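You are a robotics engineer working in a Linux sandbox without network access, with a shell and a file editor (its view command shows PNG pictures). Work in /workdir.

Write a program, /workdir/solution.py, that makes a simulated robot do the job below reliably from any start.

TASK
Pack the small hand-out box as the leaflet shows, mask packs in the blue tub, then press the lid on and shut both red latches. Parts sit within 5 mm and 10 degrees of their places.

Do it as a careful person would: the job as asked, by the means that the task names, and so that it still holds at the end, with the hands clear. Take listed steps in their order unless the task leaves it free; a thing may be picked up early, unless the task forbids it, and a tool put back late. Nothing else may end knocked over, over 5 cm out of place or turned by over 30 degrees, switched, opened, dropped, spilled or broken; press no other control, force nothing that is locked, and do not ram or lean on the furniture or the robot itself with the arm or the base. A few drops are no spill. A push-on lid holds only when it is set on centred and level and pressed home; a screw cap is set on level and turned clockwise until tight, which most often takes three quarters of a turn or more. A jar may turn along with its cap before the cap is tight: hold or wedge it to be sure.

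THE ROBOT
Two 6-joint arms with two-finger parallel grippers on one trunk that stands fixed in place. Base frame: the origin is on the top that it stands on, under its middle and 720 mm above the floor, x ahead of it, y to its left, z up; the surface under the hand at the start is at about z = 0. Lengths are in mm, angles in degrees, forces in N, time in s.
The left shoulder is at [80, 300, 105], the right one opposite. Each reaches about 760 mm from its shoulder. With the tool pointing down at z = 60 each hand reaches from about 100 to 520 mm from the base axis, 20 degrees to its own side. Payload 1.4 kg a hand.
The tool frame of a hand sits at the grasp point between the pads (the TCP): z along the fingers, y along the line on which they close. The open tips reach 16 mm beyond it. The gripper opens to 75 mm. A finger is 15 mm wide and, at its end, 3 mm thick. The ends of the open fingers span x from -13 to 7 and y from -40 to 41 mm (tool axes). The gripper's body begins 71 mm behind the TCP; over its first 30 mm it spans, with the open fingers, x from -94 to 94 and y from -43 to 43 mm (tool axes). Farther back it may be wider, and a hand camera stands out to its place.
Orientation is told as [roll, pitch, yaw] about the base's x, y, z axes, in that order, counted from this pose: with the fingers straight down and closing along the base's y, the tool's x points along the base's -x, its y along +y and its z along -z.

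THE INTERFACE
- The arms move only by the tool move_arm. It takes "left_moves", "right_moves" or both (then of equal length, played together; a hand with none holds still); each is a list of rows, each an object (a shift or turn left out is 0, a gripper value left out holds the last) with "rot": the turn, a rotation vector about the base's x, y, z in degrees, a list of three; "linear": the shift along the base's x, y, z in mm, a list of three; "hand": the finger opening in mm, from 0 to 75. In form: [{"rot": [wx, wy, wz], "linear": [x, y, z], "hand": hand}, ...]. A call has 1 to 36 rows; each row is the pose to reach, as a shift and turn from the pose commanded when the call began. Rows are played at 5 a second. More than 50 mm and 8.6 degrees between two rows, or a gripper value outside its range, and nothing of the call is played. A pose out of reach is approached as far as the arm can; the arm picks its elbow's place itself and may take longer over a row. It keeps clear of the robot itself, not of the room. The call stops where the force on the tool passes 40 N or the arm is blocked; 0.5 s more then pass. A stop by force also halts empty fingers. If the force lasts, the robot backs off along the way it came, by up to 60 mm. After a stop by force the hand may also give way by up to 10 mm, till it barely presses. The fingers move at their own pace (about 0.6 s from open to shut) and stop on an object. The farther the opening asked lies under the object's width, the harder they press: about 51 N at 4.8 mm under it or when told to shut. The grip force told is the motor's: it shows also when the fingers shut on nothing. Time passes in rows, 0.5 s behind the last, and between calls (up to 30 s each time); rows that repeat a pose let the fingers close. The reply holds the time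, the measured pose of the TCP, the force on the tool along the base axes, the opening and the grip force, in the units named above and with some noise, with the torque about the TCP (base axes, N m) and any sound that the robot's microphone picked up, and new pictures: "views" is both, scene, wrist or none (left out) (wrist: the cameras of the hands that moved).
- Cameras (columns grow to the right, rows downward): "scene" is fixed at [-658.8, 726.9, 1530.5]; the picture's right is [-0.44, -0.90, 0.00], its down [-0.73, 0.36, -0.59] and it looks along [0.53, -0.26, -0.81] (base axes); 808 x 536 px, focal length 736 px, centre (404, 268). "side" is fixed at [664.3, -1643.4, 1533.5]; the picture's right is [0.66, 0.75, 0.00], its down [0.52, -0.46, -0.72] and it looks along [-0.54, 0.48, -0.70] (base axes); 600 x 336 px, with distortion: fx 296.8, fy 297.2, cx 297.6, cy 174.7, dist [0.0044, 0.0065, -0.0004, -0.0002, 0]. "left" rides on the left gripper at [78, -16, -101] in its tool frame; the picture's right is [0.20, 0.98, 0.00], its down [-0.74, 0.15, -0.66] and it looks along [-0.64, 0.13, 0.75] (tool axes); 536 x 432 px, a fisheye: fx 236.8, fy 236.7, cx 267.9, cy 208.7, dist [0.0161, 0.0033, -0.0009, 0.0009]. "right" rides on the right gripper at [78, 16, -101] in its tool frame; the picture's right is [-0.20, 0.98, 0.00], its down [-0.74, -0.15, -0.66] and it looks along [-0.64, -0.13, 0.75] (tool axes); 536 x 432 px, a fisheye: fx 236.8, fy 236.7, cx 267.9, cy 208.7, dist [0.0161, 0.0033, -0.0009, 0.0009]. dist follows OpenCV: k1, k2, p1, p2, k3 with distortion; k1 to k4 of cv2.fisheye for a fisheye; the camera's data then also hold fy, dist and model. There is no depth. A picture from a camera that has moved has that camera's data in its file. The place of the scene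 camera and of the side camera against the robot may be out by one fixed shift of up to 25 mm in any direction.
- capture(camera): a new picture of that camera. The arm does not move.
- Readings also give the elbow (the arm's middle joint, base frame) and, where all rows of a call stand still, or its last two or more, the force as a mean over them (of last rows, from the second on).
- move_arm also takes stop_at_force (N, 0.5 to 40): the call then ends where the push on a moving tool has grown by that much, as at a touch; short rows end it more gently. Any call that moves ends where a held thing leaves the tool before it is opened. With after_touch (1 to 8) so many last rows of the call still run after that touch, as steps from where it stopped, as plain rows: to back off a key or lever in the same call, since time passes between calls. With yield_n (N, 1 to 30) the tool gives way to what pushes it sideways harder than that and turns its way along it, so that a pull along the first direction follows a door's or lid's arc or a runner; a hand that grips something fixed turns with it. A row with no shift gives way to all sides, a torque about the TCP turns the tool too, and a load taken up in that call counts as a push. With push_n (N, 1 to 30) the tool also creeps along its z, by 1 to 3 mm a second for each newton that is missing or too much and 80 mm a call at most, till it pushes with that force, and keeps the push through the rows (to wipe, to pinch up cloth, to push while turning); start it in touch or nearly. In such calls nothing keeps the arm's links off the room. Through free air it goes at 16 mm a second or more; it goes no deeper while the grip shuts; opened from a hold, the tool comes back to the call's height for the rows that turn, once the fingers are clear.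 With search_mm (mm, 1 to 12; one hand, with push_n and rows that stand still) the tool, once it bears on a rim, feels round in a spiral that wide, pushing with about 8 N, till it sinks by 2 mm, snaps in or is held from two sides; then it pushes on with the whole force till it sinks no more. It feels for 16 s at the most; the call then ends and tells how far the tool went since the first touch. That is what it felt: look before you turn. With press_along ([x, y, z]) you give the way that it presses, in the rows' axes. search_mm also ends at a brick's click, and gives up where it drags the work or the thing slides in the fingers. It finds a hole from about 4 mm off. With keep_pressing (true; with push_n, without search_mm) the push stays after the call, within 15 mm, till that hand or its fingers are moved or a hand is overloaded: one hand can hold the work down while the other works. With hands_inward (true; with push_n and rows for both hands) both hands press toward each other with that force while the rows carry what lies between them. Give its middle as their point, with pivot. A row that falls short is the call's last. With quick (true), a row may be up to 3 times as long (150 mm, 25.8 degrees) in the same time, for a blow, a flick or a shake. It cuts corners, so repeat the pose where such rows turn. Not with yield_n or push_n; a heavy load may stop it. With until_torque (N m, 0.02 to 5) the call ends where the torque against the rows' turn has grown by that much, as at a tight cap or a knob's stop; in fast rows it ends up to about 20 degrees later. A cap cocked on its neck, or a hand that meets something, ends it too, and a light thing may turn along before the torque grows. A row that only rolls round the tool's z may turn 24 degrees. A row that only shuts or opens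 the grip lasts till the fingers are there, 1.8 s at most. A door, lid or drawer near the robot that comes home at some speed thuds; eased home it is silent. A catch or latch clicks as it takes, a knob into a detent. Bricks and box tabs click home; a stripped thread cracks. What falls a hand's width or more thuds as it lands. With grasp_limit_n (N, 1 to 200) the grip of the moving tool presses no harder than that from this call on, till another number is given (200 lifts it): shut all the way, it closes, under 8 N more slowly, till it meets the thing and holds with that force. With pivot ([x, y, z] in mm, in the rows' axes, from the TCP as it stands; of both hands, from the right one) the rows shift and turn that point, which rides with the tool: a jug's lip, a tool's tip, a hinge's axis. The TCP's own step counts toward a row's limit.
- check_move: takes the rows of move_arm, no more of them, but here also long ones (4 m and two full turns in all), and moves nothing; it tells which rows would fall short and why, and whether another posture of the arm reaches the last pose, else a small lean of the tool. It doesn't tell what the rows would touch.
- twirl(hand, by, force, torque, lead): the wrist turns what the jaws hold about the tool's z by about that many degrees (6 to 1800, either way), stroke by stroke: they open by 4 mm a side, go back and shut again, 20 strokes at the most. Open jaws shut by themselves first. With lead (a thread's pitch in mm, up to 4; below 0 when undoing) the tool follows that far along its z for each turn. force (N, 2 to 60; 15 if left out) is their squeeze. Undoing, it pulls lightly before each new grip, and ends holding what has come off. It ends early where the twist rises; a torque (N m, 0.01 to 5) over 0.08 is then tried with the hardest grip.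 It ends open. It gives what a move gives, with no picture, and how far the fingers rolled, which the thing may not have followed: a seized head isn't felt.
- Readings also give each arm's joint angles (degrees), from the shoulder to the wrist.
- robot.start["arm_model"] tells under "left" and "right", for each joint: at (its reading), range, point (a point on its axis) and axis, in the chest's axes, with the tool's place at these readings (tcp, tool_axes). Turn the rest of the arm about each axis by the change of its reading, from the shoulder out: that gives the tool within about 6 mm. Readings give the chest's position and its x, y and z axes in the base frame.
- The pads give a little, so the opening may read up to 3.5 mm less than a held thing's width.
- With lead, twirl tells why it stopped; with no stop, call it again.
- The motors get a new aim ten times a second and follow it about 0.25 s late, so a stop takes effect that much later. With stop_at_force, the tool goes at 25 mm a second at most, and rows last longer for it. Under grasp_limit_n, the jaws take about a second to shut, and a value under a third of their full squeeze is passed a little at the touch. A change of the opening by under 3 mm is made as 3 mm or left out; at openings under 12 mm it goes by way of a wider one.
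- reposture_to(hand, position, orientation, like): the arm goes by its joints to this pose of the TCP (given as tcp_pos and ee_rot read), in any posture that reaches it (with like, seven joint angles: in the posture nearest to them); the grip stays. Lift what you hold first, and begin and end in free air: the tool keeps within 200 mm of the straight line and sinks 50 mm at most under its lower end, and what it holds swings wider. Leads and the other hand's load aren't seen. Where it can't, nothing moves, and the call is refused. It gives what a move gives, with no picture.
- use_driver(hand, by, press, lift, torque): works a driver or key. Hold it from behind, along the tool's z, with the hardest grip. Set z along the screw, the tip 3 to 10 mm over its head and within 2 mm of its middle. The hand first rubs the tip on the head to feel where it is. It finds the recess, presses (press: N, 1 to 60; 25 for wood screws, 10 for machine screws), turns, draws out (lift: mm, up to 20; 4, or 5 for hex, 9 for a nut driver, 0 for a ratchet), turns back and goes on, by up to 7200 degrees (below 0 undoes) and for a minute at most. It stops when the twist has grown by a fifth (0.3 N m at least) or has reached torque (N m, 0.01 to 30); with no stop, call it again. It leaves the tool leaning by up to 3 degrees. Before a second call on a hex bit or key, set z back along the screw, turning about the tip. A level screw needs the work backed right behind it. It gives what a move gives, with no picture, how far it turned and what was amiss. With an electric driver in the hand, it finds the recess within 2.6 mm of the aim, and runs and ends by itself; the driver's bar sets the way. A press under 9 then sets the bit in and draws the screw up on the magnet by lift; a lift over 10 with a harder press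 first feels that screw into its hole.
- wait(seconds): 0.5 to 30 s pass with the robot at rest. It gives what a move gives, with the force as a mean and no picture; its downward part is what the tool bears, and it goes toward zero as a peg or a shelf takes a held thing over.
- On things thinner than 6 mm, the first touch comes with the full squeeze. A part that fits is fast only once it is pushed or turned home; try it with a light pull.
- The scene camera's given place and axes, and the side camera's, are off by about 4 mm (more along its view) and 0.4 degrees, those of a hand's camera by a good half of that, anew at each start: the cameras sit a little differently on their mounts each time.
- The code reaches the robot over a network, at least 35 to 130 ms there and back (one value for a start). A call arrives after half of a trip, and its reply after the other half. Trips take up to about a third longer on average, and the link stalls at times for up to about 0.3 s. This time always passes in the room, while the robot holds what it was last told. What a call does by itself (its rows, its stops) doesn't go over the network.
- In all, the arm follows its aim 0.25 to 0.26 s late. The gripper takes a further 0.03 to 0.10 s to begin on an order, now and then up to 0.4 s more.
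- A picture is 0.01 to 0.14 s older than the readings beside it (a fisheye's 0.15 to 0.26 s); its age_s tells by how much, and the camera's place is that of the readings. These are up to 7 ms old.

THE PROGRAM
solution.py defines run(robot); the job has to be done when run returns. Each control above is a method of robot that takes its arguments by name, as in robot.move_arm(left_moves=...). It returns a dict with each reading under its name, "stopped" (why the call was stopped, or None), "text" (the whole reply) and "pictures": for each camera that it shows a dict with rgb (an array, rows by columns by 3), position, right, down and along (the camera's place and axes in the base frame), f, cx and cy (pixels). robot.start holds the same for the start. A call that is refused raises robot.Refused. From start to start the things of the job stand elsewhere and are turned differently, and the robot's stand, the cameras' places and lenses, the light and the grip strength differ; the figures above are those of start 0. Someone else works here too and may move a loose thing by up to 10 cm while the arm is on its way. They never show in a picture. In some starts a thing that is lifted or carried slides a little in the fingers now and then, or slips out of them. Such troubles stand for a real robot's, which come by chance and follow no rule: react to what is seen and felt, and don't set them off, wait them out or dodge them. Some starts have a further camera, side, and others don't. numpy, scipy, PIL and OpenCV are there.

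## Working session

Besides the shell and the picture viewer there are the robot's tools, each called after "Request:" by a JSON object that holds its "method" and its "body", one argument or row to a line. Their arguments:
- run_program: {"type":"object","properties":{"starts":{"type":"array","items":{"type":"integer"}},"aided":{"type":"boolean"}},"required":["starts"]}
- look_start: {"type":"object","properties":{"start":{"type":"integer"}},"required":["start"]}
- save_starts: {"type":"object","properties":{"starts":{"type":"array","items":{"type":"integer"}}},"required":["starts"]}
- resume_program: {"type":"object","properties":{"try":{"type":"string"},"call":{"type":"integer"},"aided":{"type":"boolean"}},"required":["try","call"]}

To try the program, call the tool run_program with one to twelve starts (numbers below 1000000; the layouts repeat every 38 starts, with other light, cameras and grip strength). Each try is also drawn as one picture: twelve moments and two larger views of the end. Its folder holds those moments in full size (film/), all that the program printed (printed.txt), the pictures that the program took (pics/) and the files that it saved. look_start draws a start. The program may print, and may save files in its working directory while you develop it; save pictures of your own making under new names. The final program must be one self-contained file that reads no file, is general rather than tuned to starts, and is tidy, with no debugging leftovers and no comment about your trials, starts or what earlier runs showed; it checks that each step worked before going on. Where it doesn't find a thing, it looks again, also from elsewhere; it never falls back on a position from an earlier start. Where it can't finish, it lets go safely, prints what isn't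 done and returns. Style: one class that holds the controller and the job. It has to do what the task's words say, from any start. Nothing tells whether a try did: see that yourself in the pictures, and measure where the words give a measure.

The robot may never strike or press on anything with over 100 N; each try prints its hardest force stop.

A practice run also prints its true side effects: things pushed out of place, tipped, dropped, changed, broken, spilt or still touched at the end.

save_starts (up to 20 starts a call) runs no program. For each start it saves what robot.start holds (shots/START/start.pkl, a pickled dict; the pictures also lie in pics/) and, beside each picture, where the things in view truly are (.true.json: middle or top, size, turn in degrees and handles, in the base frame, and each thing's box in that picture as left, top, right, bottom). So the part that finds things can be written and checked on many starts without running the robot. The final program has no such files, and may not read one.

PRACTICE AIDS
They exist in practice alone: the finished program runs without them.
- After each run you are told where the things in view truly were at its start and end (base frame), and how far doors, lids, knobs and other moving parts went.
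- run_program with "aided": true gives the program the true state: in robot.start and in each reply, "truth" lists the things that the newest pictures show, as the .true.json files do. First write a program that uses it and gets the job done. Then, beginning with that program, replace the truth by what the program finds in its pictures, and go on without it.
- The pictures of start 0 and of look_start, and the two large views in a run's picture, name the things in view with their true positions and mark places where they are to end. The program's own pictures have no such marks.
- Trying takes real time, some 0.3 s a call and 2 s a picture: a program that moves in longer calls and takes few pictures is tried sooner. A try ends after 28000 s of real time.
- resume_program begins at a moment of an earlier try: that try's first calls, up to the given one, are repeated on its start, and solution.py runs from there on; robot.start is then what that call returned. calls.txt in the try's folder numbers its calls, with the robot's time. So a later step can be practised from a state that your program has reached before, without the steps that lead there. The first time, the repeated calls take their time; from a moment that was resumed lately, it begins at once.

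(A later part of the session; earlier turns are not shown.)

```bash
cd /workdir/dev; sed -n 283,495p job.py
```

```text
        """Takes picture after picture of the table, beginning round a spot. Yields the latest few."""
        def distance(choice):
            hand, T = choice
            ray = T[:3, :3] @ (-0.35, 0, 1)
            return norm((T[:3, 3] - ray * T[2, 3] / ray[2] - spot)[:2]) + 100 * (hand in self.parked)

        shots = []
        for hand, view in sorted([(hand, view) for hand in SIDE for view in VIEWS[hand]], key=distance):
            shots += self.scan(hand, [view])
            if len(shots) > 1:
                yield shots[-4:]

    def lacking(self):
        return [kind for kind in ORDER if len(self.all(kind)) < COUNTS[kind]]

    def search(self):
        """Looks for one of the things that are missing, first near where one was last seen, and then at it from close by."""
        spot = (300, 0, 0) if self.last_seen is None else self.last_seen
        for shots in self.sweep(spot):
            for kind in self.lacking():
                T = self.scene.spot(shots, kind)
                self.note('spot', kind, [(round(float(f[0]), 2), round(float(f[2]), 2), round(f[3])) for f in self.scene.found], 'none' if T is None else apply(T, MIDDLE[kind]))  #D
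                if T is None:
                    continue
                close = self.scan(*self.scene.viewpoints(apply(T, MIDDLE[kind])))
                T = self.scene.spot(close, kind, T)
                self.note('spot close', kind, len(close), [(round(float(f[0]), 2), round(float(f[2]), 2), round(f[3])) for f in self.scene.found])  #D
                if T is not None:
                    self.appraise(self.scene.enter(close, kind, T))
                    self.robot.found(self, close)  #D
                    return
        self.last_seen = None
        raise Setback('not found: ' + ', '.join(self.lacking()))

    def find_kit(self):
        """Looks for the box, open or closed, which someone may have moved. Where they have put it is its place from then on.
        If it hasn't moved, it isn't looked for again in this part of the job."""
        scene, box = self.scene, self.scene.kit()[0]
        was = box.T
        for shots in self.sweep(was[:3, 3]):
            if scene.find_box(shots) if box.kind == 'box' else scene.find_closed(shots):
                self.astray, self.home = False, box.T @ inv(was) @ self.home
                self.reassured = self.missing() if norm(gap(box.T, was)) < 12 else None
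                return
        raise Setback('the box was not found')

    # ------------------------------------------------------------ carrying

    def all(self, kind):
        return self.scene.all(kind)

    def loose(self, kind):
        return [thing for thing in self.all(kind) if not thing.packed]

    def container(self, kind):
        return next(iter(self.all(PLACES[kind][0])), None)

    def vacant(self, kind):
        """The places of a kind that are to be filled next: a row grows from its first thing on."""
        places = [self.container(kind).T @ T for T in PLACES[kind][1]]
        away = [min([norm(t.T[:2, 3] - T[:2, 3]) for t in self.all(kind) if t.packed], default=34) for T in places]
        free = [(a, T) for a, T in zip(away, places) if a > 17]
        return [T for a, T in free if a < min(a for a, _ in free) + 17]

    def nearest_place(self, kind, T):
        places = self.container(kind).T @ np.array([place @ S for place in PLACES[kind][1] for S in turns(kind)])
        return min(places, key=lambda place: norm(gap(T, place)))

    def misfit(self, thing, T):
        """How far a thing at T is from its nearest place: the shift of its middle, and the turn in degrees."""
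        middle, place = pose(MIDDLE[thing.kind]), self.nearest_place(thing.kind, T)
        off = gap(T @ middle, place @ middle)
        return off[:3], norm(off[3:5] if thing.kind == 'bottle' else off[3:])

    def reach(self, carry):
        """Brings the open hand round a thing: down from above, or straight on to one that the other hand holds out.
        Tells whether it got there."""
        hand, thing, grip, scene = carry.hand, carry.thing, carry.grip, self.scene
        thing.T, held_out = thing.T @ carry.turn, self.held(other(hand))
        if not held_out:
            self.park(other(hand))

        def goal(back):
            T = thing.T @ grip.leaned(carry.lean)
            return pose(back * (-T[:3, 2] if held_out else unit(UP - T[:3, 1] * T[2, 1]))) @ T

        opening = scene.opening(thing, grip, carry.lean)
        clear = thing.top() - apply(thing.T, grip.at)[2] + grip.depth + 8
        self.travel(hand, scene.aloft(hand, goal(clear), hand_points(opening)), opening, look=True, wind=True)
        scene.doubt(thing, (8, 8, 0.1, 0.1, 0.1, 3))
        self.look(hand, wanted=thing)
        self.sink(hand, goal(clear + 6))
        scene.doubt(thing, (1, 1, 0.1, 0.1, 0.1, 0.5))
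        self.look(hand, wanted=thing)
        self.note('   over', gap(self.tool(hand), goal(clear + 6)))  #D
        self.line_up(hand, goal, clear, 2.2)
        for _ in range(3):
            self.glide(hand, goal(0), 5, gently=2)
            off = gap(self.tool(hand), goal(0))
            self.note('   at', off)  #D
            if norm(off[:2]) < 3 and -4.5 < off[2] < 2.5:
                return True
        self.glide(hand, goal(clear), 10)
        return False

    def take(self, carry):
        """Picks a thing up. Tells whether the hand has it."""
        hand, thing, grip = carry.hand, carry.thing, carry.grip
        if not self.reach(carry):
            return False
        self.fingers(hand, 0, grasp_limit_n=SQUEEZE[thing.kind])
        self.note('grip', self.width(hand), self.reply[hand + '_gripper_force'])  #D
        if not -6 < self.width(hand) - grip.thickness < 4 + abs(carry.lean) / 5:
            self.fingers(hand, self.scene.opening(thing, grip, carry.lean))
            self.lift(hand, 35)
            self.forget(thing, thing.T)
            return False
        self.scene.grasp(thing, hand, self.tool(hand), grip)
        return True

    def check_load(self, hand, thing):
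        """Looks at a carried thing and at what lies below it."""
        was = thing.T  #D
        slid = self.scene.slid(self.shot(hand), thing)
        if not slid:
            self.scene.loosen([thing], thing.play(), apply(thing.T, thing.grip.at))
        self.look(hand)
        self.note('   in hand', gap(thing.T, was), self.width(hand), 'SLID' * slid)  #D

    @staticmethod
    def aim(thing, frame, place):
        """Tells for each height the tool's pose that holds a thing over a place on the frame (or on the table), as last seen."""
        return lambda rise: raised(frame.T @ place if frame else place, rise) @ inv(thing.T)

    def height(self, hand, thing, goal):
        return gap(self.tool(hand) @ thing.T, goal(0) @ thing.T)[2]

    def hover(self, hand, thing, goal, entry):
        """Carries a thing to above its goal, and looks."""
        self.travel(hand, self.scene.aloft(hand, goal(entry + 9), self.bulk(hand)), look=True, wind=True)
        self.scene.shaken()
        self.check_load(hand, thing)

    def come_over(self, hand, thing, goal, entry):
        """Brings a thing from there to just over the mouth of its place."""
        self.sink(hand, goal(entry + 9))
        self.check_load(hand, thing)
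        self.note('   over', gap(self.tool(hand) @ thing.T, goal(0) @ thing.T))  #D
        self.line_up(hand, goal, entry + 3, 1.2)

    def lower(self, hand, thing, goal, to, within, pushes=(0, 1)):
        """Lowers a thing to a height over its goal, or until it stands. Tells whether it came within so much of that."""
        for push in pushes:
            self.glide(hand, goal(to), 4, gently=push)
            self.note('   down', to, gap(self.tool(hand) @ thing.T, goal(0) @ thing.T))  #D
            if self.height(hand, thing, goal) < to + within:
                return True
        return False

    def enter(self, hand, thing, frame, place, slants):
        """Brings a thing into the mouth of its place. Tells whether it went in. A slant is an end and an angle:
        a pack goes in with that end first, slides down the slot's wall with it until the other end is in too, and is levelled."""
        entry = ENTRY[thing.kind]

        def goal(end, angle, shift):
            return self.aim(thing, frame, slanted(place, end, angle, shift))

        def inside(angle):
            return entry - 14 - 100 * np.sin(np.radians(angle))

        end, angle = next(((end, angle) for end, angle in slants if self.scene.can_visit(
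            hand, thing, [goal(end, angle, -2)(rise) for rise in (inside(angle), entry + 9)])), (0, 0))
        self.note('   slant', end, angle)  #D
        self.hover(hand, thing, goal(end, angle, -4.5), entry)
        self.come_over(hand, thing, goal(end, angle, -4.5), entry)
        entered = self.lower(hand, thing, goal(end, angle, -4.5), entry - 16, 5)
        if entered and end:
            self.glide(hand, goal(end, angle, 5)(entry - 16), 3, gently=3)
            self.note('   leant', gap(self.tool(hand) @ thing.T, goal(end, angle, 0)(entry - 16) @ thing.T))  #D
            self.lower(hand, thing, goal(end, angle, 4), inside(angle), 6)
            self.glide(hand, goal(end, 0, 7)(inside(angle)), 3, gently=3)
            self.note('   leant', gap(self.tool(hand) @ thing.T, goal(end, 0, 0)(inside(angle)) @ thing.T))  #D
        return entered

    def insert(self, hand, thing, frame, place):
        """Lowers a carried thing into its place on the frame. Tells whether it stands as deep as it should."""
        goal, inward = self.aim(thing, frame, place), -np.sign(place[0, 0])
        slants = [(inward, 9), (-inward, 9), (inward, 7), (-inward, 7)]
        for dodge in DODGES:
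            hooked = thing.kind == 'wipes' or thing.kind == 'mask' and thing.knocked
            if self.enter(hand, thing, frame, pose(dodge) @ place, slants * hooked):
                self.lower(hand, thing, goal, -4, 8)
                if self.height(hand, thing, goal) < 8.5:
                    return True
            thing.knocked = True
            self.hover(hand, thing, goal, ENTRY[thing.kind])
            swung = norm(gap(inv(thing.T), thing.grip.G)[3:])
            if swung > 15 and thing.kind != 'bottle' or not self.scene.can_visit(hand, thing, [goal(0), goal(ENTRY[thing.kind])]):
                break
        return False

    def seat(self, hand, lid, box, place):
        """Sets the lid on the box and presses it home. The lid hides the box, so the box is first looked at from either side."""
        goal = self.aim(lid, box, place)
        for _ in range(2):
            for y in sorted((-110, 110), key=lambda y: norm((apply(box.T, (0, y, 0)) - self.tool(hand)[:3, 3])[:2])):
                sides = [self.aim(lid, box, pose((x, y, 0)) @ place) for x in (0, -50, 50, -100, 100)]
                tools = np.array([self.scene.aloft(hand, side(34), self.bulk(hand)) for side in sides])
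                fine = (self.scene.faults(tools, self.bulk(hand)) < 30) & (margin(self.scene.readings(hand, tools)) > 1)
                if fine.any():
                    self.hover(hand, lid, sides[np.argmax(fine)], 25)
            self.travel(hand, self.scene.aloft(hand, goal(30), self.bulk(hand)), wind=True)
            self.come_over(hand, lid, goal, ENTRY['lid'])
```

```bash
cd /workdir/dev; grep -n "def \|^class " see.py find.py | head -120; cat build.py
```

```text
see.py:14:def hull(V, eye):
see.py:23:def spread(V, order, step):
see.py:34:def sample(image, uv):
see.py:41:def behind(eye, P, T, blocks, spare):
see.py:50:def ramp(x, low, high):
see.py:54:def stand_out(tones, colour):
see.py:58:class Shot:
see.py:61:    def __init__(self, hand, reply):
see.py:73:    def pixels(self, Q):
see.py:79:    def project(self, P):
see.py:82:    def sees(self, uv):
see.py:85:    def paint(self, image, V, value):
see.py:90:    def mask_hand(self):
see.py:100:    def table_colours(self):
see.py:106:    def develop(self, tint):
see.py:119:    def patch(self, colour):
see.py:122:    def reds(self):
see.py:127:    def contrast(self, colour, uv, n, half, offsets):
see.py:129:        def at(o):
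see.py:132:        def fall(o):
see.py:162:def joint_terms(q):
see.py:172:def pivoted(T, about):
see.py:179:class Thing:
see.py:182:    def __init__(self, kind, T):
see.py:189:    def middle(self):
see.py:192:    def top(self):
see.py:195:    def fallen(self):
see.py:198:    def swings(self):
see.py:202:    def play(self):
see.py:207:class Scene:
see.py:210:    def __init__(self, start):
see.py:225:    def columns(self, what):
see.py:230:    def add(self, kind, T, spread_=STANDING):
see.py:237:    def remove(self, thing):
see.py:242:    def doubt(self, what, by, anew=False):
see.py:248:    def loosen(self, things, by, about):
see.py:255:    def tie(self, thing, frame, place):
see.py:263:    def foot(self, hand):
see.py:267:    def true_pose(self, hand, q):
see.py:271:    def joints_for(self, hand, T):
see.py:276:    def sensitivity(self, hand, q, mount):
see.py:287:    def aim(self, shot):
see.py:291:    def shot(self, hand, reply):
see.py:302:    def place(self, thing, shot):
see.py:305:    def hidden(self, shot, P, owner):
see.py:319:    def edges(self, shot, things):
see.py:351:    def responses(self, shot, e, offsets):
see.py:358:    def measure(self, shot, things, reach):
see.py:373:    def slopes(self, e, about):
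see.py:378:    def jacobian(self, shot, e):
see.py:393:    def shift(self, step):
see.py:399:    def state(self):
see.py:402:    def restore(self, state):
see.py:407:    def seek(self, shots, things):
see.py:424:        def cost(tries):
see.py:436:    def fit(self, shots, things, reaches=(5, 4, 3, 3), keep=True):
see.py:461:    def support(self, shots, thing):
see.py:467:    def snap(self, shots, thing, axes, reaches=(8, 5, 3, 3)):
find.py:13:def plan_view(shots, images, z, grow=0, grid=GRID):
find.py:27:def peaks(score, yaws, apart, count, least):
find.py:40:def patch_places(shots, colour, z, length, width, count):
find.py:46:    def score(yaw):
find.py:54:def box_places(shots):
find.py:58:    def score(yaw):
find.py:65:def coloured(kind):
find.py:71:def skin(kind):
find.py:87:def likeness(shots, news, points, Ts):
find.py:98:def laid(kind, T):
find.py:108:class Finder(Scene):
find.py:111:    def richest(self, shots, things):
find.py:117:    def all(self, kind):
find.py:120:    def kit(self):
find.py:124:    def shaken(self, by=1.0):
find.py:128:    def find_wall(self, shots):
find.py:134:    def find_box(self, shots):
find.py:163:    def clashes(self, thing):
find.py:174:    def find(self, shots, kind, level=0.0):
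find.py:199:    def news(self, shot):
find.py:214:    def underneath(self, P):
find.py:224:    def tumble(self, shots, news, kind, seed):
find.py:242:    def bear_out(self, shots, kind, T):
find.py:254:    def spot(self, shots, kind, guess=None):
find.py:275:    def topsy_turvy(self, shots, pack):
find.py:287:    def enter(self, shots, kind, T):
find.py:302:    def find_closed(self, shots):
find.py:314:    def match(self, shot, things):
find.py:322:    def follow(self, shot, unsure):
find.py:344:    def slid(self, shot, thing):
find.py:362:    def settle(self, shot, thing, guesses):
find.py:375:    def sight_latch(self, shot, hinge):
find.py:377:        def covered(blocks, T):
find.py:384:        def match(guess):
find.py:401:    def grasp(self, thing, hand, tool, grip):
find.py:410:    def release(self, thing, tool, doubt):
import re, sys, os
seen = set()
def load(name):
    if name in seen: return ''
    seen.add(name)
    out = []
    for line in open(f'/workdir/dev/{name}.py'):
        m = re.match(r'from (\w+) import \*', line)
        out.append(load(m.group(1)) if m and os.path.exists(f'/workdir/dev/{m.group(1)}.py') else line)
    return ''.join(out)
text = load(sys.argv[1])
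if sys.argv[1] == 'final':
    text = open('/workdir/dev/head.txt').read() + ''.join(l for l in text.splitlines(True) if not l.rstrip().endswith('#D'))
    text = re.sub(r'\n{3,}(?=    )', '\n\n', text)
    text = re.sub(r'\n+(?=# -{20})', '\n\n\n', text)
open('/workdir/solution.py', 'w').write(text)
```

```bash
cd /workdir/dev; sed -n 200,485p see.py
```

```text
        return self.knocked or self.kind in LARGE

    def play(self):
        """How much it is likely to move between the pads from one look to the next."""
        return np.array((1.2, 0.2, 1.4, 0.3, 1.4, 0.3) if self.swings() else (0.25, 0.1, 1.4, 0.15, 0.5, 0.15))


class Scene:
    """One joint estimate of the arms' errors and the things' poses, fitted to edges in the pictures."""

    def __init__(self, start):
        self.errors = {hand: ARM_MEAN for hand in SIDE}
        self.mount, self.tint, self.greys = {}, {}, {hand: [] for hand in SIDE}
        for hand in SIDE:
            pic = start['pictures'][hand]
            axes = Rotation.from_matrix(np.column_stack([pic['right'], pic['down'], pic['along']])).as_matrix()
            self.mount[hand] = inv(read_pose(start, hand)) @ pose(pic['position'], axes)
        self.things, self.wall = [], 630
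        self.cov = np.diag(np.tile(ARM_SPREAD, 2) ** 2)
        for hand in SIDE:
            A = np.zeros((3, 2 * NA))
            A[:, self.columns(hand)] = self.sensitivity(hand, ik(hand, polar(hand, 0, 340, 130)), np.eye(4))[:3]
            A[:, self.columns(hand)[MOUNT]] = 0
            self.cov = np.linalg.inv(np.linalg.inv(self.cov) + A.T @ A / 5.0 ** 2)

    def columns(self, what):
        if isinstance(what, str):
            return NA * list(SIDE).index(what) + np.arange(NA)
        return 2 * NA + 6 * self.things.index(what) + np.arange(6)

    def add(self, kind, T, spread_=STANDING):
        thing = Thing(kind, T)
        self.things.append(thing)
        self.cov = np.pad(self.cov, (0, 6))
        self.doubt(thing, spread_)
        return thing

    def remove(self, thing):
        columns = self.columns(thing)
        self.cov = np.delete(np.delete(self.cov, columns, 0), columns, 1)
        self.things.remove(thing)

    def doubt(self, what, by, anew=False):
        columns = self.columns(what)
        if anew:
            self.cov[columns] = self.cov[:, columns] = 0
        self.cov[columns, columns] += np.square(by)

    def loosen(self, things, by, about):
        """Allows that the things have moved as one, by a shift and a turn about a point."""
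        A = np.zeros((len(self.cov), 6))
        for thing in things:
            A[self.columns(thing)] = pivoted(thing.T, about)
        self.cov = self.cov + (A * np.square(by)) @ A.T

    def tie(self, thing, frame, place):
        """A thing stands at a place on a frame: it is as level as that, and from now on it moves with the frame."""
        thing.T = nudge(place, np.clip(gap(thing.T, place), -3, 3) * (1, 1, 0, 0, 0, 1))
        A = np.eye(len(self.cov))
        A[self.columns(thing)] = pivoted(thing.T, frame.T[:3, 3]) @ A[self.columns(frame)]
        self.cov = A @ self.cov @ A.T
        self.doubt(thing, (1, 1, 0.3, 0.4, 0.3, 0.7))

    def foot(self, hand):
        e, at = self.errors[hand], pose(shoulder(hand))
        return nudge(at, np.r_[e[6:11], 0]) @ inv(at)

    def true_pose(self, hand, q):
        """Where the tool really is when its joints read q."""
        return self.foot(hand) @ fk(hand, q + joint_terms(q) @ self.errors[hand])

    def joints_for(self, hand, T):
        """What the joints read when the tool really is at T."""
        true = ik(hand, inv(self.foot(hand)) @ T)
        return true - joint_terms(true - self.errors[hand][:6]) @ self.errors[hand]

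    def sensitivity(self, hand, q, mount):
        """The nudge of a frame on the tool for each of the arm's errors."""
        terms = joint_terms(q)
        points, axes, tool = chain(hand, q + terms @ self.errors[hand])
        at, R = apply(tool, mount[:3, 3]), tool[:3, :3]
        A = np.vstack([np.radians(np.cross(axes, at - points)).T, axes.T]) @ terms
        A[:3, 6:9], A[3:5, 9:11] = np.eye(3), np.eye(2)
        A[:3, 9:11] = np.radians(np.cross(np.eye(3)[:2], at - points[0])).T
        A[:3, 11:14] = A[3:, 14:17] = R
        return A

    def aim(self, shot):
        shot.tool = nudge(self.true_pose(shot.hand, shot.q), shot.slack)
        shot.T = shot.tool @ nudge(self.mount[shot.hand], self.errors[shot.hand][MOUNT])

    def shot(self, hand, reply):
        shot = Shot(hand, reply)
        self.aim(shot)
        shot.mask_hand()
        colours = shot.table_colours()
        colours = colours[(colours.min(1) > 50) & (colours.max(1) < 250)]
        self.greys[hand].append(colours[::4] / colours[::4].mean(1, keepdims=True))
        greys = np.vstack(self.greys[hand][:12])
        shot.develop(np.median(greys, 0) if len(greys) > 30 else np.ones(3))
        return shot

    def place(self, thing, shot):
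        return shot.tool @ thing.T if thing.holder else thing.T

    def hidden(self, shot, P, owner):
        """Which of the points lie behind an arm or a thing. Each is on the thing that owner tells.
        The clear box hides what stands behind it, but not what is in it."""
        eye = shot.T[:3, 3]
        out = np.any([behind(eye, P, T, blocks, 1).any(1) for T, blocks in shot.limbs], 0)
        for k, thing in enumerate(self.things):
            if thing.holder in (None, shot.hand):
                T = self.place(thing, shot)
                covered = behind(eye, P, T, thing.solids + thing.clear_solids, np.where(owner == k, 12, 1))
                within = np.all(np.abs(apply(inv(T), P))[:, :2] < thing.bounds[1, :2], 1) & (thing.kind == 'box')
                covered[(owner == k) | within, len(thing.solids):] = False
                out |= covered.any(1)
        return out

    def edges(self, shot, things):
        """Points along the things' marks that the shot can show, with the direction across each mark."""
        eye, parts = shot.T[:3, 3], []
        for thing in things:
            T = self.place(thing, shot)
            local = apply(inv(T), eye)
            if thing.holder not in (None, shot.hand) or norm(local) > (800 if thing.kind == 'box' else 650):
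                continue
            for k, (colour, half, V, facing) in enumerate(thing.marks):
                if half < 0 and shot.width > 1:
                    continue
                order = np.arange(len(V)) if half else hull(V, local)
                a, b, f = spread(V, order, 3.0 if colour == ORANGE or half < 0 else 6.0)
                P = V[a] + (V[b] - V[a]) * f
                across = unit(np.cross(V[b] - V[a], P - local))
                if np.sum(across * (P - V.mean(0))) < 0:
                    across = -across
                part = np.c_[P, apply(T, P), across @ T[:3, :3].T,
                             np.tile((self.things.index(thing), colour, half, k), (len(P), 1)), a, b, f]
                parts.append(part[np.sum(unit(P * facing) * unit(local - P), 1) > 0.36] if facing else part)
        E = np.vstack(parts) if parts else np.zeros((0, 16))
        if len(E):
            uv = shot.project(E[:, 3:6])
            washed_out = np.isin(E[:, 10], (GREY, LIGHT)) & (sample(shot.glare, uv) > 246)
            E = E[shot.sees(uv) & ~washed_out | (E[:, 11] < 0)]
        if len(E):
            E = E[~self.hidden(shot, E[:, 3:6], E[:, 9])]
        uv = shot.project(E[:, 3:6])
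        step = shot.project(E[:, 3:6] + E[:, 6:9]) - uv
        return dict(local=E[:, :3], P=E[:, 3:6], across=E[:, 6:9], owner=E[:, 9].astype(int), colour=E[:, 10].astype(int),
                    uv=uv, n=unit(step), scale=norm(step), half=E[:, 11] * norm(step), mark=E[:, 12].astype(int), abf=E[:, 13:])

    def responses(self, shot, e, offsets):
        out = np.zeros((len(e['uv']), len(offsets)), np.float32)
        for colour, strip in set(zip(e['colour'], e['half'] > 0)):
            k = (e['colour'] == colour) & ((e['half'] > 0) == strip)
            out[k] = shot.contrast(colour, e['uv'][k], e['n'][k], e['half'][k], offsets)
        return out

    def measure(self, shot, things, reach):
        """Each edge point with how far off the picture shows it (pixels) and how clearly."""
        e = self.edges(shot, things)
        offsets = np.arange(-reach, reach + 0.1, 0.5)
        found = self.responses(shot, e, offsets)
        rows, last = np.arange(len(found)), len(offsets) - 2
        k = np.clip(np.argmax(found * np.exp(-(offsets / reach) ** 2), 1), 1, last)
        for _ in range(2):
            k = np.clip(k + np.sign(found[rows, k + 1] - found[rows, k]).clip(0).astype(int) - (found[rows, k - 1] > found[rows, k]), 1, last)
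        a, b, c = found[rows, k - 1], found[rows, k], found[rows, k + 1]
        e['off'] = offsets[k] + 0.5 * np.clip(0.5 * (a - c) / np.minimum(a - 2 * b + c, -1e-6), -1, 1)
        e['clarity'] = ramp(b, 0.025, np.where(e['colour'] == GREY, 0.08, 0.16)) * (b >= np.maximum(a, c))
        e['good'] = e['clarity'] * ramp(np.abs(e['off']) / np.maximum(e['scale'], 1.2), 1.6, 0.8)
        return e

    def slopes(self, e, about):
        """Pixels that each edge point moves across its mark for a nudge about a point."""
        g = e['across'] * e['scale'][:, None]
        return np.hstack([g, np.radians(np.cross(e['P'] - about, g))])

    def jacobian(self, shot, e):
        """Pixels that each edge point moves for each unknown; the last six columns are for the shot's own slack."""
        J = np.zeros((len(e['uv']), len(self.cov) + 6))
        arm = self.columns(shot.hand)
        J[:, arm] = -self.slopes(e, shot.T[:3, 3]) @ self.sensitivity(shot.hand, shot.q, self.mount[shot.hand])
        J[:, -6:] = -self.slopes(e, shot.tool[:3, 3])
        for owner in np.unique(e['owner']):
            thing, k = self.things[owner], np.flatnonzero(e['owner'] == owner)
            slopes = self.slopes(e, self.place(thing, shot)[:3, 3])[k]
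            if thing.holder:
                slopes = (slopes.reshape(-1, 3) @ shot.tool[:3, :3]).reshape(-1, 6)
                J[np.ix_(k, np.setdiff1d(np.arange(J.shape[1]), arm[MOUNT]))] = 0
            J[np.ix_(k, self.columns(thing))] = slopes
        return J

    def shift(self, step):
        for hand in SIDE:
            self.errors[hand] = self.errors[hand] + step[self.columns(hand)]
        for thing in self.things:
            thing.T = nudge(thing.T, step[self.columns(thing)])

    def state(self):
        return dict(self.errors), list(self.things), [thing.T for thing in self.things], self.cov.copy()

    def restore(self, state):
        self.errors, self.things, self.cov = dict(state[0]), list(state[1]), state[3].copy()
        for thing, T in zip(self.things, state[2]):
            thing.T = T

    def seek(self, shots, things):
        """Searches all that is still in doubt for the best match with the pictures, and goes there."""
        offsets, found, J = np.arange(-40, 40.1, 0.5), [], []
        for shot in shots:
            self.aim(shot)
            e = self.edges(shot, things)
            found += list(np.minimum(self.responses(shot, e, offsets), np.where(e['colour'] == GREY, 0.15, 0.4)[:, None]))
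            J += list(self.jacobian(shot, e)[:, :-6])
        if len(found) < 12:
            return
        found = cv2.GaussianBlur(np.array(found), (0, 1), 2.5)
        found[:, [0, -1]] = 0
        L = np.linalg.cholesky(self.cov)
        A = J @ L
        V = np.linalg.eigh(A.T @ A)[1][:, -8:]
        rng, rows, moves = np.random.default_rng(0), np.arange(len(found)), (A @ V).T

        def cost(tries):
            at = np.clip(np.round(2 * (tries @ moves - offsets[0])).astype(int), 0, len(offsets) - 1)
            return 0.05 * np.sum(tries ** 2, 1) - found[rows, at].sum(1)

        tries = np.vstack([np.zeros(8), rng.normal(size=(5000, 8))])
        for width in 0.55 ** np.arange(1, 8):
            best = tries[np.argsort(np.concatenate([cost(part) for part in np.array_split(tries, 20)]))[:40]]
            tries = np.vstack([best, best[rng.integers(0, 40, 1500)] + rng.normal(size=(1500, 8)) * width])
        self.shift(L @ V @ best[0])
        for shot in shots:
            self.aim(shot)

    def fit(self, shots, things, reaches=(5, 4, 3, 3), keep=True):
        """Draws the estimate toward the pictures. With keep, what they tell is also counted as known from now on."""
        prior = np.linalg.inv(self.cov)
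        n = len(prior)
        moved = np.concatenate([np.zeros(n)] + [shot.slack for shot in shots])
        for reach in reaches:
            H = np.zeros((len(moved), len(moved)))
            H[:n, :n], H[n:, n:] = prior, np.diag(np.tile(SLACK, len(shots)) ** -2)
            pull = -H @ moved
            for i, shot in enumerate(shots):
                self.aim(shot)
                e = shot.e = self.measure(shot, things, reach)
                J, k = self.jacobian(shot, e), np.r_[:n, n + 6 * i + np.arange(6)]
                weight = e['w'] = e['clarity'] / (1 + (e['off'] / (0.45 * reach)) ** 2) ** 2 / EDGE_NOISE ** 2
                H[np.ix_(k, k)] += J.T @ (J * weight[:, None])
                pull[k] += J.T @ (weight * e['off'])
            step = np.linalg.solve(H, pull)
            moved += step
            self.shift(step)
            for i, shot in enumerate(shots):
                shot.slack = moved[n + 6 * i:n + 6 * i + 6].copy()
                self.aim(shot)
        if keep:
            self.cov = np.linalg.inv(H)[:n, :n]

    def support(self, shots, thing):
        """The share of a thing's edge points that the pictures bear out, and how many of them they could show."""
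        found = [self.measure(shot, [thing], 3) for shot in shots]
        good = np.concatenate([e['good'] for e in found])
        return good.sum() / max(len(good), 1), len(good)

    def snap(self, shots, thing, axes, reaches=(8, 5, 3, 3)):
        """Draws one thing alone toward the pictures. The columns of axes are the nudges that it may take, each as large
        as is likely. Returns how much the pictures speak for the pose that it comes to."""
        moved = np.zeros(axes.shape[1])
        for reach in reaches:
            H, pull, evidence = np.eye(len(moved)), -moved, 0
            for shot in shots:
                e = self.measure(shot, [thing], reach)
                J = self.slopes(e, self.place(thing, shot)[:3, 3])
                J = (J.reshape(-1, 3) @ (shot.tool[:3, :3] if thing.holder else np.eye(3))).reshape(-1, 6) @ axes
                weight = e['clarity'] / (1 + (e['off'] / (0.45 * reach)) ** 2) ** 2 / EDGE_NOISE ** 2
                H, pull = H + J.T @ (J * weight[:, None]), pull + J.T @ (weight * e['off'])
                evidence += np.sum((e['good'] - 0.45) * np.minimum(e['scale'], 1.5))
            step = np.linalg.solve(H, pull)
            moved, thing.T = moved + step, nudge(thing.T, axes @ step)
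        return evidence - 0.5 * moved @ moved
```

```bash
cd /workdir/dev; sed -n 105,420p find.py; cat replay.py
```

```text
    return pose(apply(T, middle) * (1, 1, 0) + UP * (np.abs(R[2]) @ (BOUNDS[kind][1] - middle)), R) @ pose(-middle)


class Finder(Scene):
    """A scene that can also find its things."""

    def richest(self, shots, things):
        for shot in shots:
            self.aim(shot)
        counts = [np.sum(self.edges(shot, things)['scale']) for shot in shots]
        return [shots[i] for i in np.argsort(counts)[::-1] if counts[i] > 0]

    def all(self, kind):
        return [thing for thing in self.things if thing.kind == kind]

    def kit(self):
        """The box and all that is packed in it."""
        return self.all('box') + [thing for thing in self.things if thing.packed]

    def shaken(self, by=1.0):
        """Allows that the box has been nudged, with all that is in it."""
        self.loosen(self.kit(), np.multiply(by, (1, 1, 0, 0, 0, 0.3)), self.kit()[0].T[:3, 3])

    def find_wall(self, shots):
        """Finds where the tan wall rises at the table's left end."""
        grid = np.moveaxis(np.mgrid[100:700:20, 600:1101:5], 0, -1)
        tan = plan_view(shots, [ramp(stand_out(shot.tones, ORANGE), 0.1, 0.3) for shot in shots], 0, grid=grid)
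        self.wall = grid[0, np.argmax(np.r_[np.percentile(tan, 70, 0)[:-1], 1] > 0.5), 1]

    def find_box(self, shots):
        """Finds the box, and with it the greater part of the arms' errors. Tells whether it did."""
        before, tried, box = self.state(), [(0.4, None)], self.all('box')[0]
        for _, T in box_places(shots):
            for turn in (0, 180):
                move = T @ flat(0, 0, turn) @ inv(box.T)
                for thing in self.kit():
                    thing.T = move @ thing.T
                self.shaken(15)
                loose, good = self.cov.copy(), self.richest(shots, [box])[:8]
                for shot in good:
                    shot.slack = np.zeros(6)
                    self.seek([shot], [box])
                    if shot is good[0]:
                        self.seek([shot], [box])
                    self.fit([shot], [box], (5, 4, 3), keep=self.support([shot], box)[0] > 0.4)
                self.cov = loose
                self.fit(good, [box], (4, 3), keep=False)
                tried.append((self.support(good, box)[0], self.state()) if good else tried[0])
                self.restore(before)
            if max(score for score, _ in tried) > 0.6:
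                break
        state = max(tried, key=lambda found: found[0])[1]
        self.restore(state or before)
        for shot in shots:
            shot.slack = np.zeros(6)
            self.aim(shot)
        return state is not None

    def clashes(self, thing):
        """Whether a thing would share table room with another."""
        low, high = thing.bounds
        points = apply(thing.T, low + (high - low) * (0.12 + 0.19 * np.indices((5, 5, 5)).reshape(3, -1).T))
        for other in self.things:
            if other is not thing and not other.holder:
                at = apply(inv(other.T), points)
                if np.all((at > other.bounds[0]) & (at < other.bounds[1]), 1).any():
                    return True
        return False

    def find(self, shots, kind, level=0.0):
        """Adds the things of a kind that are still missing, as far as the shots show them standing at a level."""
        missing, found = COUNTS[kind] - len(self.all(kind)), []
        colour, z, length, width = TOPS[kind]
        for score, T in patch_places(shots, colour, z + level, length, width, 3 * COUNTS[kind] + 2) if missing else []:
            before = self.state()
            thing = self.add(kind, raised(T, level), STANDING / (2, 2, 1, 1, 1, 2))
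            good = [] if self.clashes(thing) else self.richest(shots, [thing])[:5]
            if good:
                slack = [shot.slack for shot in good]
                self.fit(good, [thing], (6, 4, 3), keep=False)
                found.append((score + self.support(good, thing)[0], thing.T))
                for shot, old in zip(good, slack):
                    shot.slack = old
            self.restore(before)
        for score, T in sorted(found, key=lambda f: -f[0]):
            if missing and score > 1.2:
                thing = self.add(kind, T)
                if self.clashes(thing):
                    self.remove(thing)
                else:
                    missing -= 1
        for shot in shots:
            self.aim(shot)

    def news(self, shot):
        """For each colour, how much each pixel speaks for a thing that isn't known yet."""
        self.aim(shot)
        sketch, eye = np.zeros(shot.clear.shape, np.uint8), shot.T[:3, 3]
        for thing in sorted(self.things, key=lambda t: (t.kind not in ('box', 'tub'), -norm(t.T[:3, 3] - eye))):
            for colour, V, facing in coloured(thing.kind):
                if not thing.holder and (not facing or np.max((V * facing) @ apply(inv(thing.T), eye)) > 0):
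                    shot.paint(sketch, apply(thing.T, V), BLUE if colour == DARK else colour)
        new = np.zeros((LIGHT,) + sketch.shape, np.float32)
        warm = cv2.morphologyEx(stand_out(shot.tones, ORANGE).clip(0), cv2.MORPH_TOPHAT, np.ones((41, 41), np.uint8))
        for colour, hue in {**shot.hues, ORANGE: ramp(warm, 0.02, 0.3) * (1 - shot.hues[RED])}.items():
            known = cv2.dilate(np.uint8(sketch == (BLUE if colour == DARK else colour)), np.ones((7, 7), np.uint8))
            new[colour] = np.minimum(hue - 0.25, 1 - known) * shot.clear
        return new

    def underneath(self, P):
        """How high the known things stand under each of the points."""
        tops = np.zeros(len(P))
        for thing in self.things:
            if not thing.holder:
                at = apply(inv(thing.T), P * (1, 1, 0) + thing.middle() * UP)
                over = np.all((at > thing.bounds[0] - 15) & (at < thing.bounds[1] + 15), 1)
                tops = np.maximum(tops, over * thing.top())
        return tops

    def tumble(self, shots, news, kind, seed):
        """The pose that looks most like the shots, of all in which a thing rests with a coloured part near the point seed."""
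        rng, points, middle = np.random.default_rng(0), skin(kind), MIDDLE[kind]
        turn = Rotation.concatenate([Rotation.random(1500, rng), Rotation.from_euler('xz', np.c_[
            rng.choice((0, 90), 900), rng.uniform(0, 360, 900)], degrees=True)])
        at = seed + rng.normal(size=(2400, 3)) * (4, 4, 8) + turn.apply(middle - points[rng.integers(len(points), size=2400), :3])
        for width in 0.7 ** np.arange(9):
            Ts = np.tile(np.eye(4), (len(at), 1, 1))
            Ts[:, :3, :3] = turn.as_matrix()
            lowest = at[:, 2] + carried(Ts, corners(BOUNDS[kind]) - middle)[..., 2].min(1)
            at[:, 2] += np.clip(lowest, -3, self.underneath(at) + 2) - lowest
            Ts[:, :3, 3] = at - turn.apply(middle)
            scores = likeness(shots, news, points, Ts) * ((kind not in LARGE) | (Ts[:, 2, 2] > 0.4))
            best = np.argsort(-scores)[:30]
            k, steps = np.tile(best, 20), rng.normal(size=(600, 6)) * width * (np.arange(600) >= 30)[:, None]
            turn, at = Rotation.from_rotvec(steps[:, 3:] * 20, degrees=True) * turn[k], at[k] + steps[:, :3] * 9
        return scores[best[0]], Ts[best[0]]

    def bear_out(self, shots, kind, T):
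        """The pose near T in which a thing's edges match the shots best, and the share of them that do."""
        before, thing = self.state(), self.add(kind, T, np.full(6, 0.1))
        self.loosen([thing], (7, 7, 10, 8, 8, 6), thing.middle())
        for _ in range(3 * (kind in LARGE)):
            self.seek(shots, [thing])
        good = self.richest(shots, [thing])
        self.snap(good, thing, pivoted(thing.T, thing.middle()) * (3, 3, 3, 5, 5, 5))
        share = self.support(good, thing)[0] if len(good) > 1 else 0
        self.restore(before)
        return thing.T, share

    def spot(self, shots, kind, guess=None):
        """The pose of a thing of a kind that isn't known yet, however it lies, or None if the shots show no such thing."""
        news, colours, seeds = [self.news(shot) for shot in shots], list({part[0] for part in coloured(kind)}), []
        for z in range(14, 100, 14):
            view = cv2.GaussianBlur(plan_view(shots, [new[colours].max(0).clip(0) for new in news], z), (0, 0), 2)
            seeds += [(score, T[:3, 3] + UP * z) for score, T in peaks(lambda yaw: view, [0], 60, 9, 0.1)]
        seeds = [s for s in seeds if sum(shot.sees(shot.project(s[1][None]))[0] for shot in shots) > 1]
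        rough, found = [], [(0, None)]
        while seeds and len(rough) < 4:
            seed = max(seeds, key=lambda s: s[0])[1]
            rough.append(self.tumble(shots, news, kind, seed))
            seeds = [s for s in seeds if norm((s[1] - seed)[:2]) > 45]
        if guess is not None:
            rough.append((likeness(shots, news, skin(kind), guess[None])[0], guess))
        self.found = []  #D
        for score, T in rough:
            T, share = self.bear_out(shots, kind, T)
            found.append((score * share * (share > 0.5), T))
            self.found.append((0, 0, share, score, T))  #D
        return max(found, key=lambda f: f[0])[1]

    def topsy_turvy(self, shots, pack):
        """Whether a wipes pack is the other way up, with the bold line on its label below the middle.
        If the label can't be read, the pack is taken to be right side up."""
        lead = 0
        for shot in shots:
            eye = unit(apply(inv(pack.T), shot.T[:3, 3]) - MIDDLE['wipes'])
            P = apply(pack.T, [(x, 10.5 * np.sign(eye[1]), 28.6 + z) for z in (-13, -6.5, 6.5, 13) for x in range(-21, 22, 2)])
            uv = shot.project(P)
            if abs(eye[1]) > 0.4 and shot.sees(uv).all() and not self.hidden(shot, P, np.full(len(P), self.things.index(pack))).any():
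                lead += np.log(sample(shot.rgb, uv)[:, 0].reshape(4, -1).mean(1) + 1) @ (0.5, -1, 1, -0.5)
        return lead > 0.06 * pack.T[2, 2]

    def enter(self, shots, kind, T):
        """Adds a thing that the shots show near T."""
        thing = self.add(kind, T, np.full(6, 0.1))
        self.loosen([thing], (3, 3, 3, 4, 4, 4), thing.middle())
        self.fit(shots, self.things)
        if kind == 'wipes' and self.topsy_turvy(shots, thing):
            thing.T = thing.T @ pose((0, 0, 57), rx(180))
            self.doubt(thing, np.full(6, 1.0), anew=True)
        rest = laid(kind, thing.T)
        ends = [(x, 0, z) for x in thing.bounds[:, 0] * (kind != 'bottle') for z in thing.bounds[:, 2]]
        if np.abs(apply(thing.T, ends) - apply(rest, ends))[:, 2].max() < 5.5:
            thing.T = rest
            self.doubt(thing, STANDING / 3, anew=True)
        return thing

    def find_closed(self, shots):
        """Finds the closed box by its lid. Tells whether it did."""
        before, lid = self.state(), self.all('lid')[0]
        self.remove(lid)
        self.find(shots, 'lid', SEAT)
        found = [thing.T @ flat(0, 0, a) for thing in self.all('lid') for a in (0, 180)]
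        self.restore(before)
        if found:
            lid.T = min(found, key=lambda T: norm(gap(T, lid.T)))
            self.doubt(lid, STANDING / 2, anew=True)
        return bool(found)

    def match(self, shot, things):
        """Fits the estimate to one picture. Returns for each thing that should show the share of it that does, and how large it is."""
        shot.slack = np.zeros(6)
        self.seek([shot], things)
        self.fit([shot], things)
        e = self.measure(shot, things, 3)
        return {self.things[k]: (e['good'][e['owner'] == k].mean(), np.sum(e['scale'][e['owner'] == k])) for k in np.unique(e['owner'])}

    def follow(self, shot, unsure):
        """Updates the estimate, but for the unsure things, from a new picture.
        Returns the things that should show and don't, each with how large it should be."""
        self.doubt(shot.hand, ARM_DRIFT)
        box, before, things = self.kit()[0], self.state(), [thing for thing in self.things if thing is not unsure]
        shares = self.match(shot, things)
        share, size = shares.get(box, (1, 0))
        if share < 0.55 and size > 60:
            self.restore(before)
            self.shaken(14)
            shaken = self.state()
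            if self.match(shot, things).get(box, (0, 0))[0] > share + 0.15:
                before = shaken
            self.restore(before)
            shares = self.match(shot, things)
        lost = {thing: size for thing, (share, size) in shares.items() if share < 0.3 and size > 14 and not thing.holder}
        shot.shares = shares  #D
        if lost:
            self.restore(before)
            self.match(shot, [thing for thing in things if thing not in lost])
        return lost

    def slid(self, shot, thing):
        """Checks whether a held thing has slid or swung between the pads, and follows it if so."""
        start, at, tried = thing.T, apply(thing.T, thing.grip.at), []
        swings = range(-48, 49, 8) if thing.swings() else [0]
        for swing, sink in [(0, 0)] + [(a, z) for a in swings for z in (0, 6, 12) if a or z]:
            thing.T = pose(at + UP * sink, ry(swing)) @ pose(-at) @ start
            evidence = self.snap([shot], thing, pivoted(thing.T, at) * 3 * thing.play())
            tried.append((evidence - 3 * bool(swing) - sink / 4, thing.T))
        thing.T = max(tried, key=lambda found: found[0])[1]
        moved = gap(thing.T, start)
        shot.tried = [(round(float(e)), round(gap(T, start)[4])) for e, T in tried]  #D
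        if abs(moved[4]) < 5 and norm(moved[:3]) < 4:
            thing.T = start
            return False
        self.doubt(thing, np.full(6, 0.05), anew=True)
        self.loosen([thing], 2 * thing.play(), at)
        return True

    def settle(self, shot, thing, guesses):
        """Takes the pose near one of the guesses that fits the picture best; the first is the likeliest. Tells whether any fits."""
        tried = []
        self.aim(shot)
        for guess in guesses:
            thing.T = guess
            evidence = self.snap([shot], thing, pivoted(guess, guess[:3, 3]) * (2.5, 2.5, 0.7, 2, 1.5, 2))
            tried.append((evidence - 4 * bool(tried), thing.T))
        thing.T = max(tried, key=lambda found: found[0])[1]
        share, count = self.support([shot], thing)
        shot.tried = [round(float(e)) for e, T in tried], round(float(share), 2), count  #D
        return share > 0.3 or count < 8

    def sight_latch(self, shot, hinge):
        """Where a latch's hinge is, how far the latch is swung up, and the share of it that the picture bears out."""
        def covered(blocks, T):
            mask = np.zeros(shot.clear.shape, np.uint8)
            for block in blocks:
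                V = np.vstack([corners(block), corners(block) * (1, 0, 1)])
                cv2.fillConvexPoly(mask, cv2.convexHull((16 * shot.project(apply(T, V))).astype(np.int32)), 1, shift=4)
            return mask > 0

        def match(guess):
            latch = covered(LATCH, hinge @ pose(guess[:3], ry(-guess[3])))
            lid = covered([slab(110, 154, -50, 50, -4, 8)], hinge @ pose(guess[:3]) @ inv(HINGE))[latch]
            red, clear = reds[latch], shot.clear[latch]
            return np.sum((2 * red - 1 + lid * (1 - red)) * clear) - 50 * np.sum(np.log1p((guess[:3] / (2.5, 2.5, 0.8)) ** 2)), clear.sum()

        reds = shot.reds()
        guesses = [np.array([x, 0, 0, angle], float) for x in range(-36, 37, 4) for angle in range(-12, 91, 11)]
        found = []
        for best in sorted(guesses, key=lambda guess: -match(guess)[0])[:5]:
            for size in (2, 2, 1, 1, 1, 0.5, 0.5):
                steps = [(x, 0, 0, a) for x in (-1, 0, 1) for a in (-3, 0, 3)] + [(0, 1, 0, 0), (0, -1, 0, 0), (0, 0, 0.5, 0), (0, 0, -0.5, 0)]
                best = max(np.clip(best + size * np.array(steps), (-99, -9, -3, -14), (99, 9, 3, 92)), key=lambda guess: match(guess)[0])
            found.append((*match(best), best))
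        score, area, best = max(found, key=lambda f: f[0])
        return hinge @ pose(best[:3]), best[3], (1 + score / max(area, 1)) / 2

    def grasp(self, thing, hand, tool, grip):
        """The pads have closed on a thing: they have centred it and turned it to lie flat on them."""
        T = inv(tool) @ thing.T
        at, across = apply(T, grip.at), T[:3, :3] @ grip.across
        turn = Rotation.align_vectors([(0, np.sign(across[1]), 0)], [across])[0].as_matrix()
        thing.T, thing.holder, thing.grip = pose(at * (1, 0, 1), turn) @ pose(-at) @ T, hand, grip
        self.doubt(thing, np.full(6, 0.05), anew=True)
        self.loosen([thing], (0.6, 0.4, 1.5, 0.5, 1, 0.5), apply(thing.T, grip.at))

    def release(self, thing, tool, doubt):
        thing.T, thing.holder, thing.knocked = tool @ thing.T, None, False
        self.doubt(thing, doubt, anew=True)
from devrun import *
import glob, sys
def sheet(ims, name='a', cols=2, labels=None):
    ims=[np.ascontiguousarray(i) for i in ims]
    if labels is not None:
        for i,l in zip(ims,labels): cv2.putText(i,str(l),(4,18),0,0.55,(255,255,0),2)
    while len(ims)%cols: ims.append(np.zeros_like(ims[0]))
    cv2.imwrite('/workdir/v/'+name+'.png',np.vstack([np.hstack(ims[i:i+cols]) for i in range(0,len(ims),cols)])[:,:,::-1])
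def folder(run): return glob.glob(f'/workdir/runs/{run}')[0]
def log(run):
    out={}; files=sorted(f for f in glob.glob(folder(run)+'/pics/*.png') if os.path.basename(f)[:3]!='000' and ('left' in f or 'right' in f))
    files.sort(key=lambda f:int(os.path.basename(f).split('_')[0]))
    with open(folder(run)+'/log.pkl','rb') as f:
        while True:
            try: n,name,kw,r=pickle.load(f)
            except EOFError: break
            out[n]=(name,kw,r)
    need=[p for n in out for c,p in sorted(out[n][2]['pictures'].items()) if c in SIDE]
    for p,f in zip(need[::-1],files[::-1]): p['file']=f
    return out
def filled(r):
    return dict(r,pictures={c:dict(p,rgb=cv2.imread(p['file'])[:,:,::-1]) for c,p in r['pictures'].items() if 'file' in p})
LOUD=[]
class Done(BaseException): pass
class Fake:
    Refused=KeyError; steps=99
    def __init__(s,run,at,until,looked=None):
        s.L,s.calls,s.until,s.cb=log(run),at,until,looked
    def __getattr__(s,name):
        def call(**kw):
            s.calls+=1
            if s.calls>s.until or s.calls not in s.L: raise Done
            return filled(s.L[s.calls][2])
        return call
    def checkpoint(s,job): pass
    def found(s,job,shots): pass
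    def write(s,*w):
        if LOUD: print(*w)
    def looked(s,job,shot):
        if s.cb: s.cb(job,shot)
def job_at(run,call,looked=None,until=None):
    at=max(int(os.path.basename(f)[:-4]) for f in glob.glob(folder(run)+'/ck/*.pkl') if int(os.path.basename(f)[:-4])<=call)
    job=Packer.__new__(Packer); job.__dict__.update(load(folder(run)+'/ck/%03d.pkl'%at),robot=Fake(run,at,until or call,looked))
    return job
def rerun(run,call,until,looked=None):
    job=job_at(run,call,looked,until)
    try: job.run()
    except Done: pass
    return job

_L={}
def snap(run,n):
    """scene as it was when picture n came in, and the shots"""
    if run not in _L: _L[run]=log(run)
    st=load(folder(run)+'/snap/%03d.pkl'%n); r=filled(_L[run][n][2])
    return st['scene'],[st['scene'].shot(h,r) for h in r['pictures'] if h in SIDE]
```

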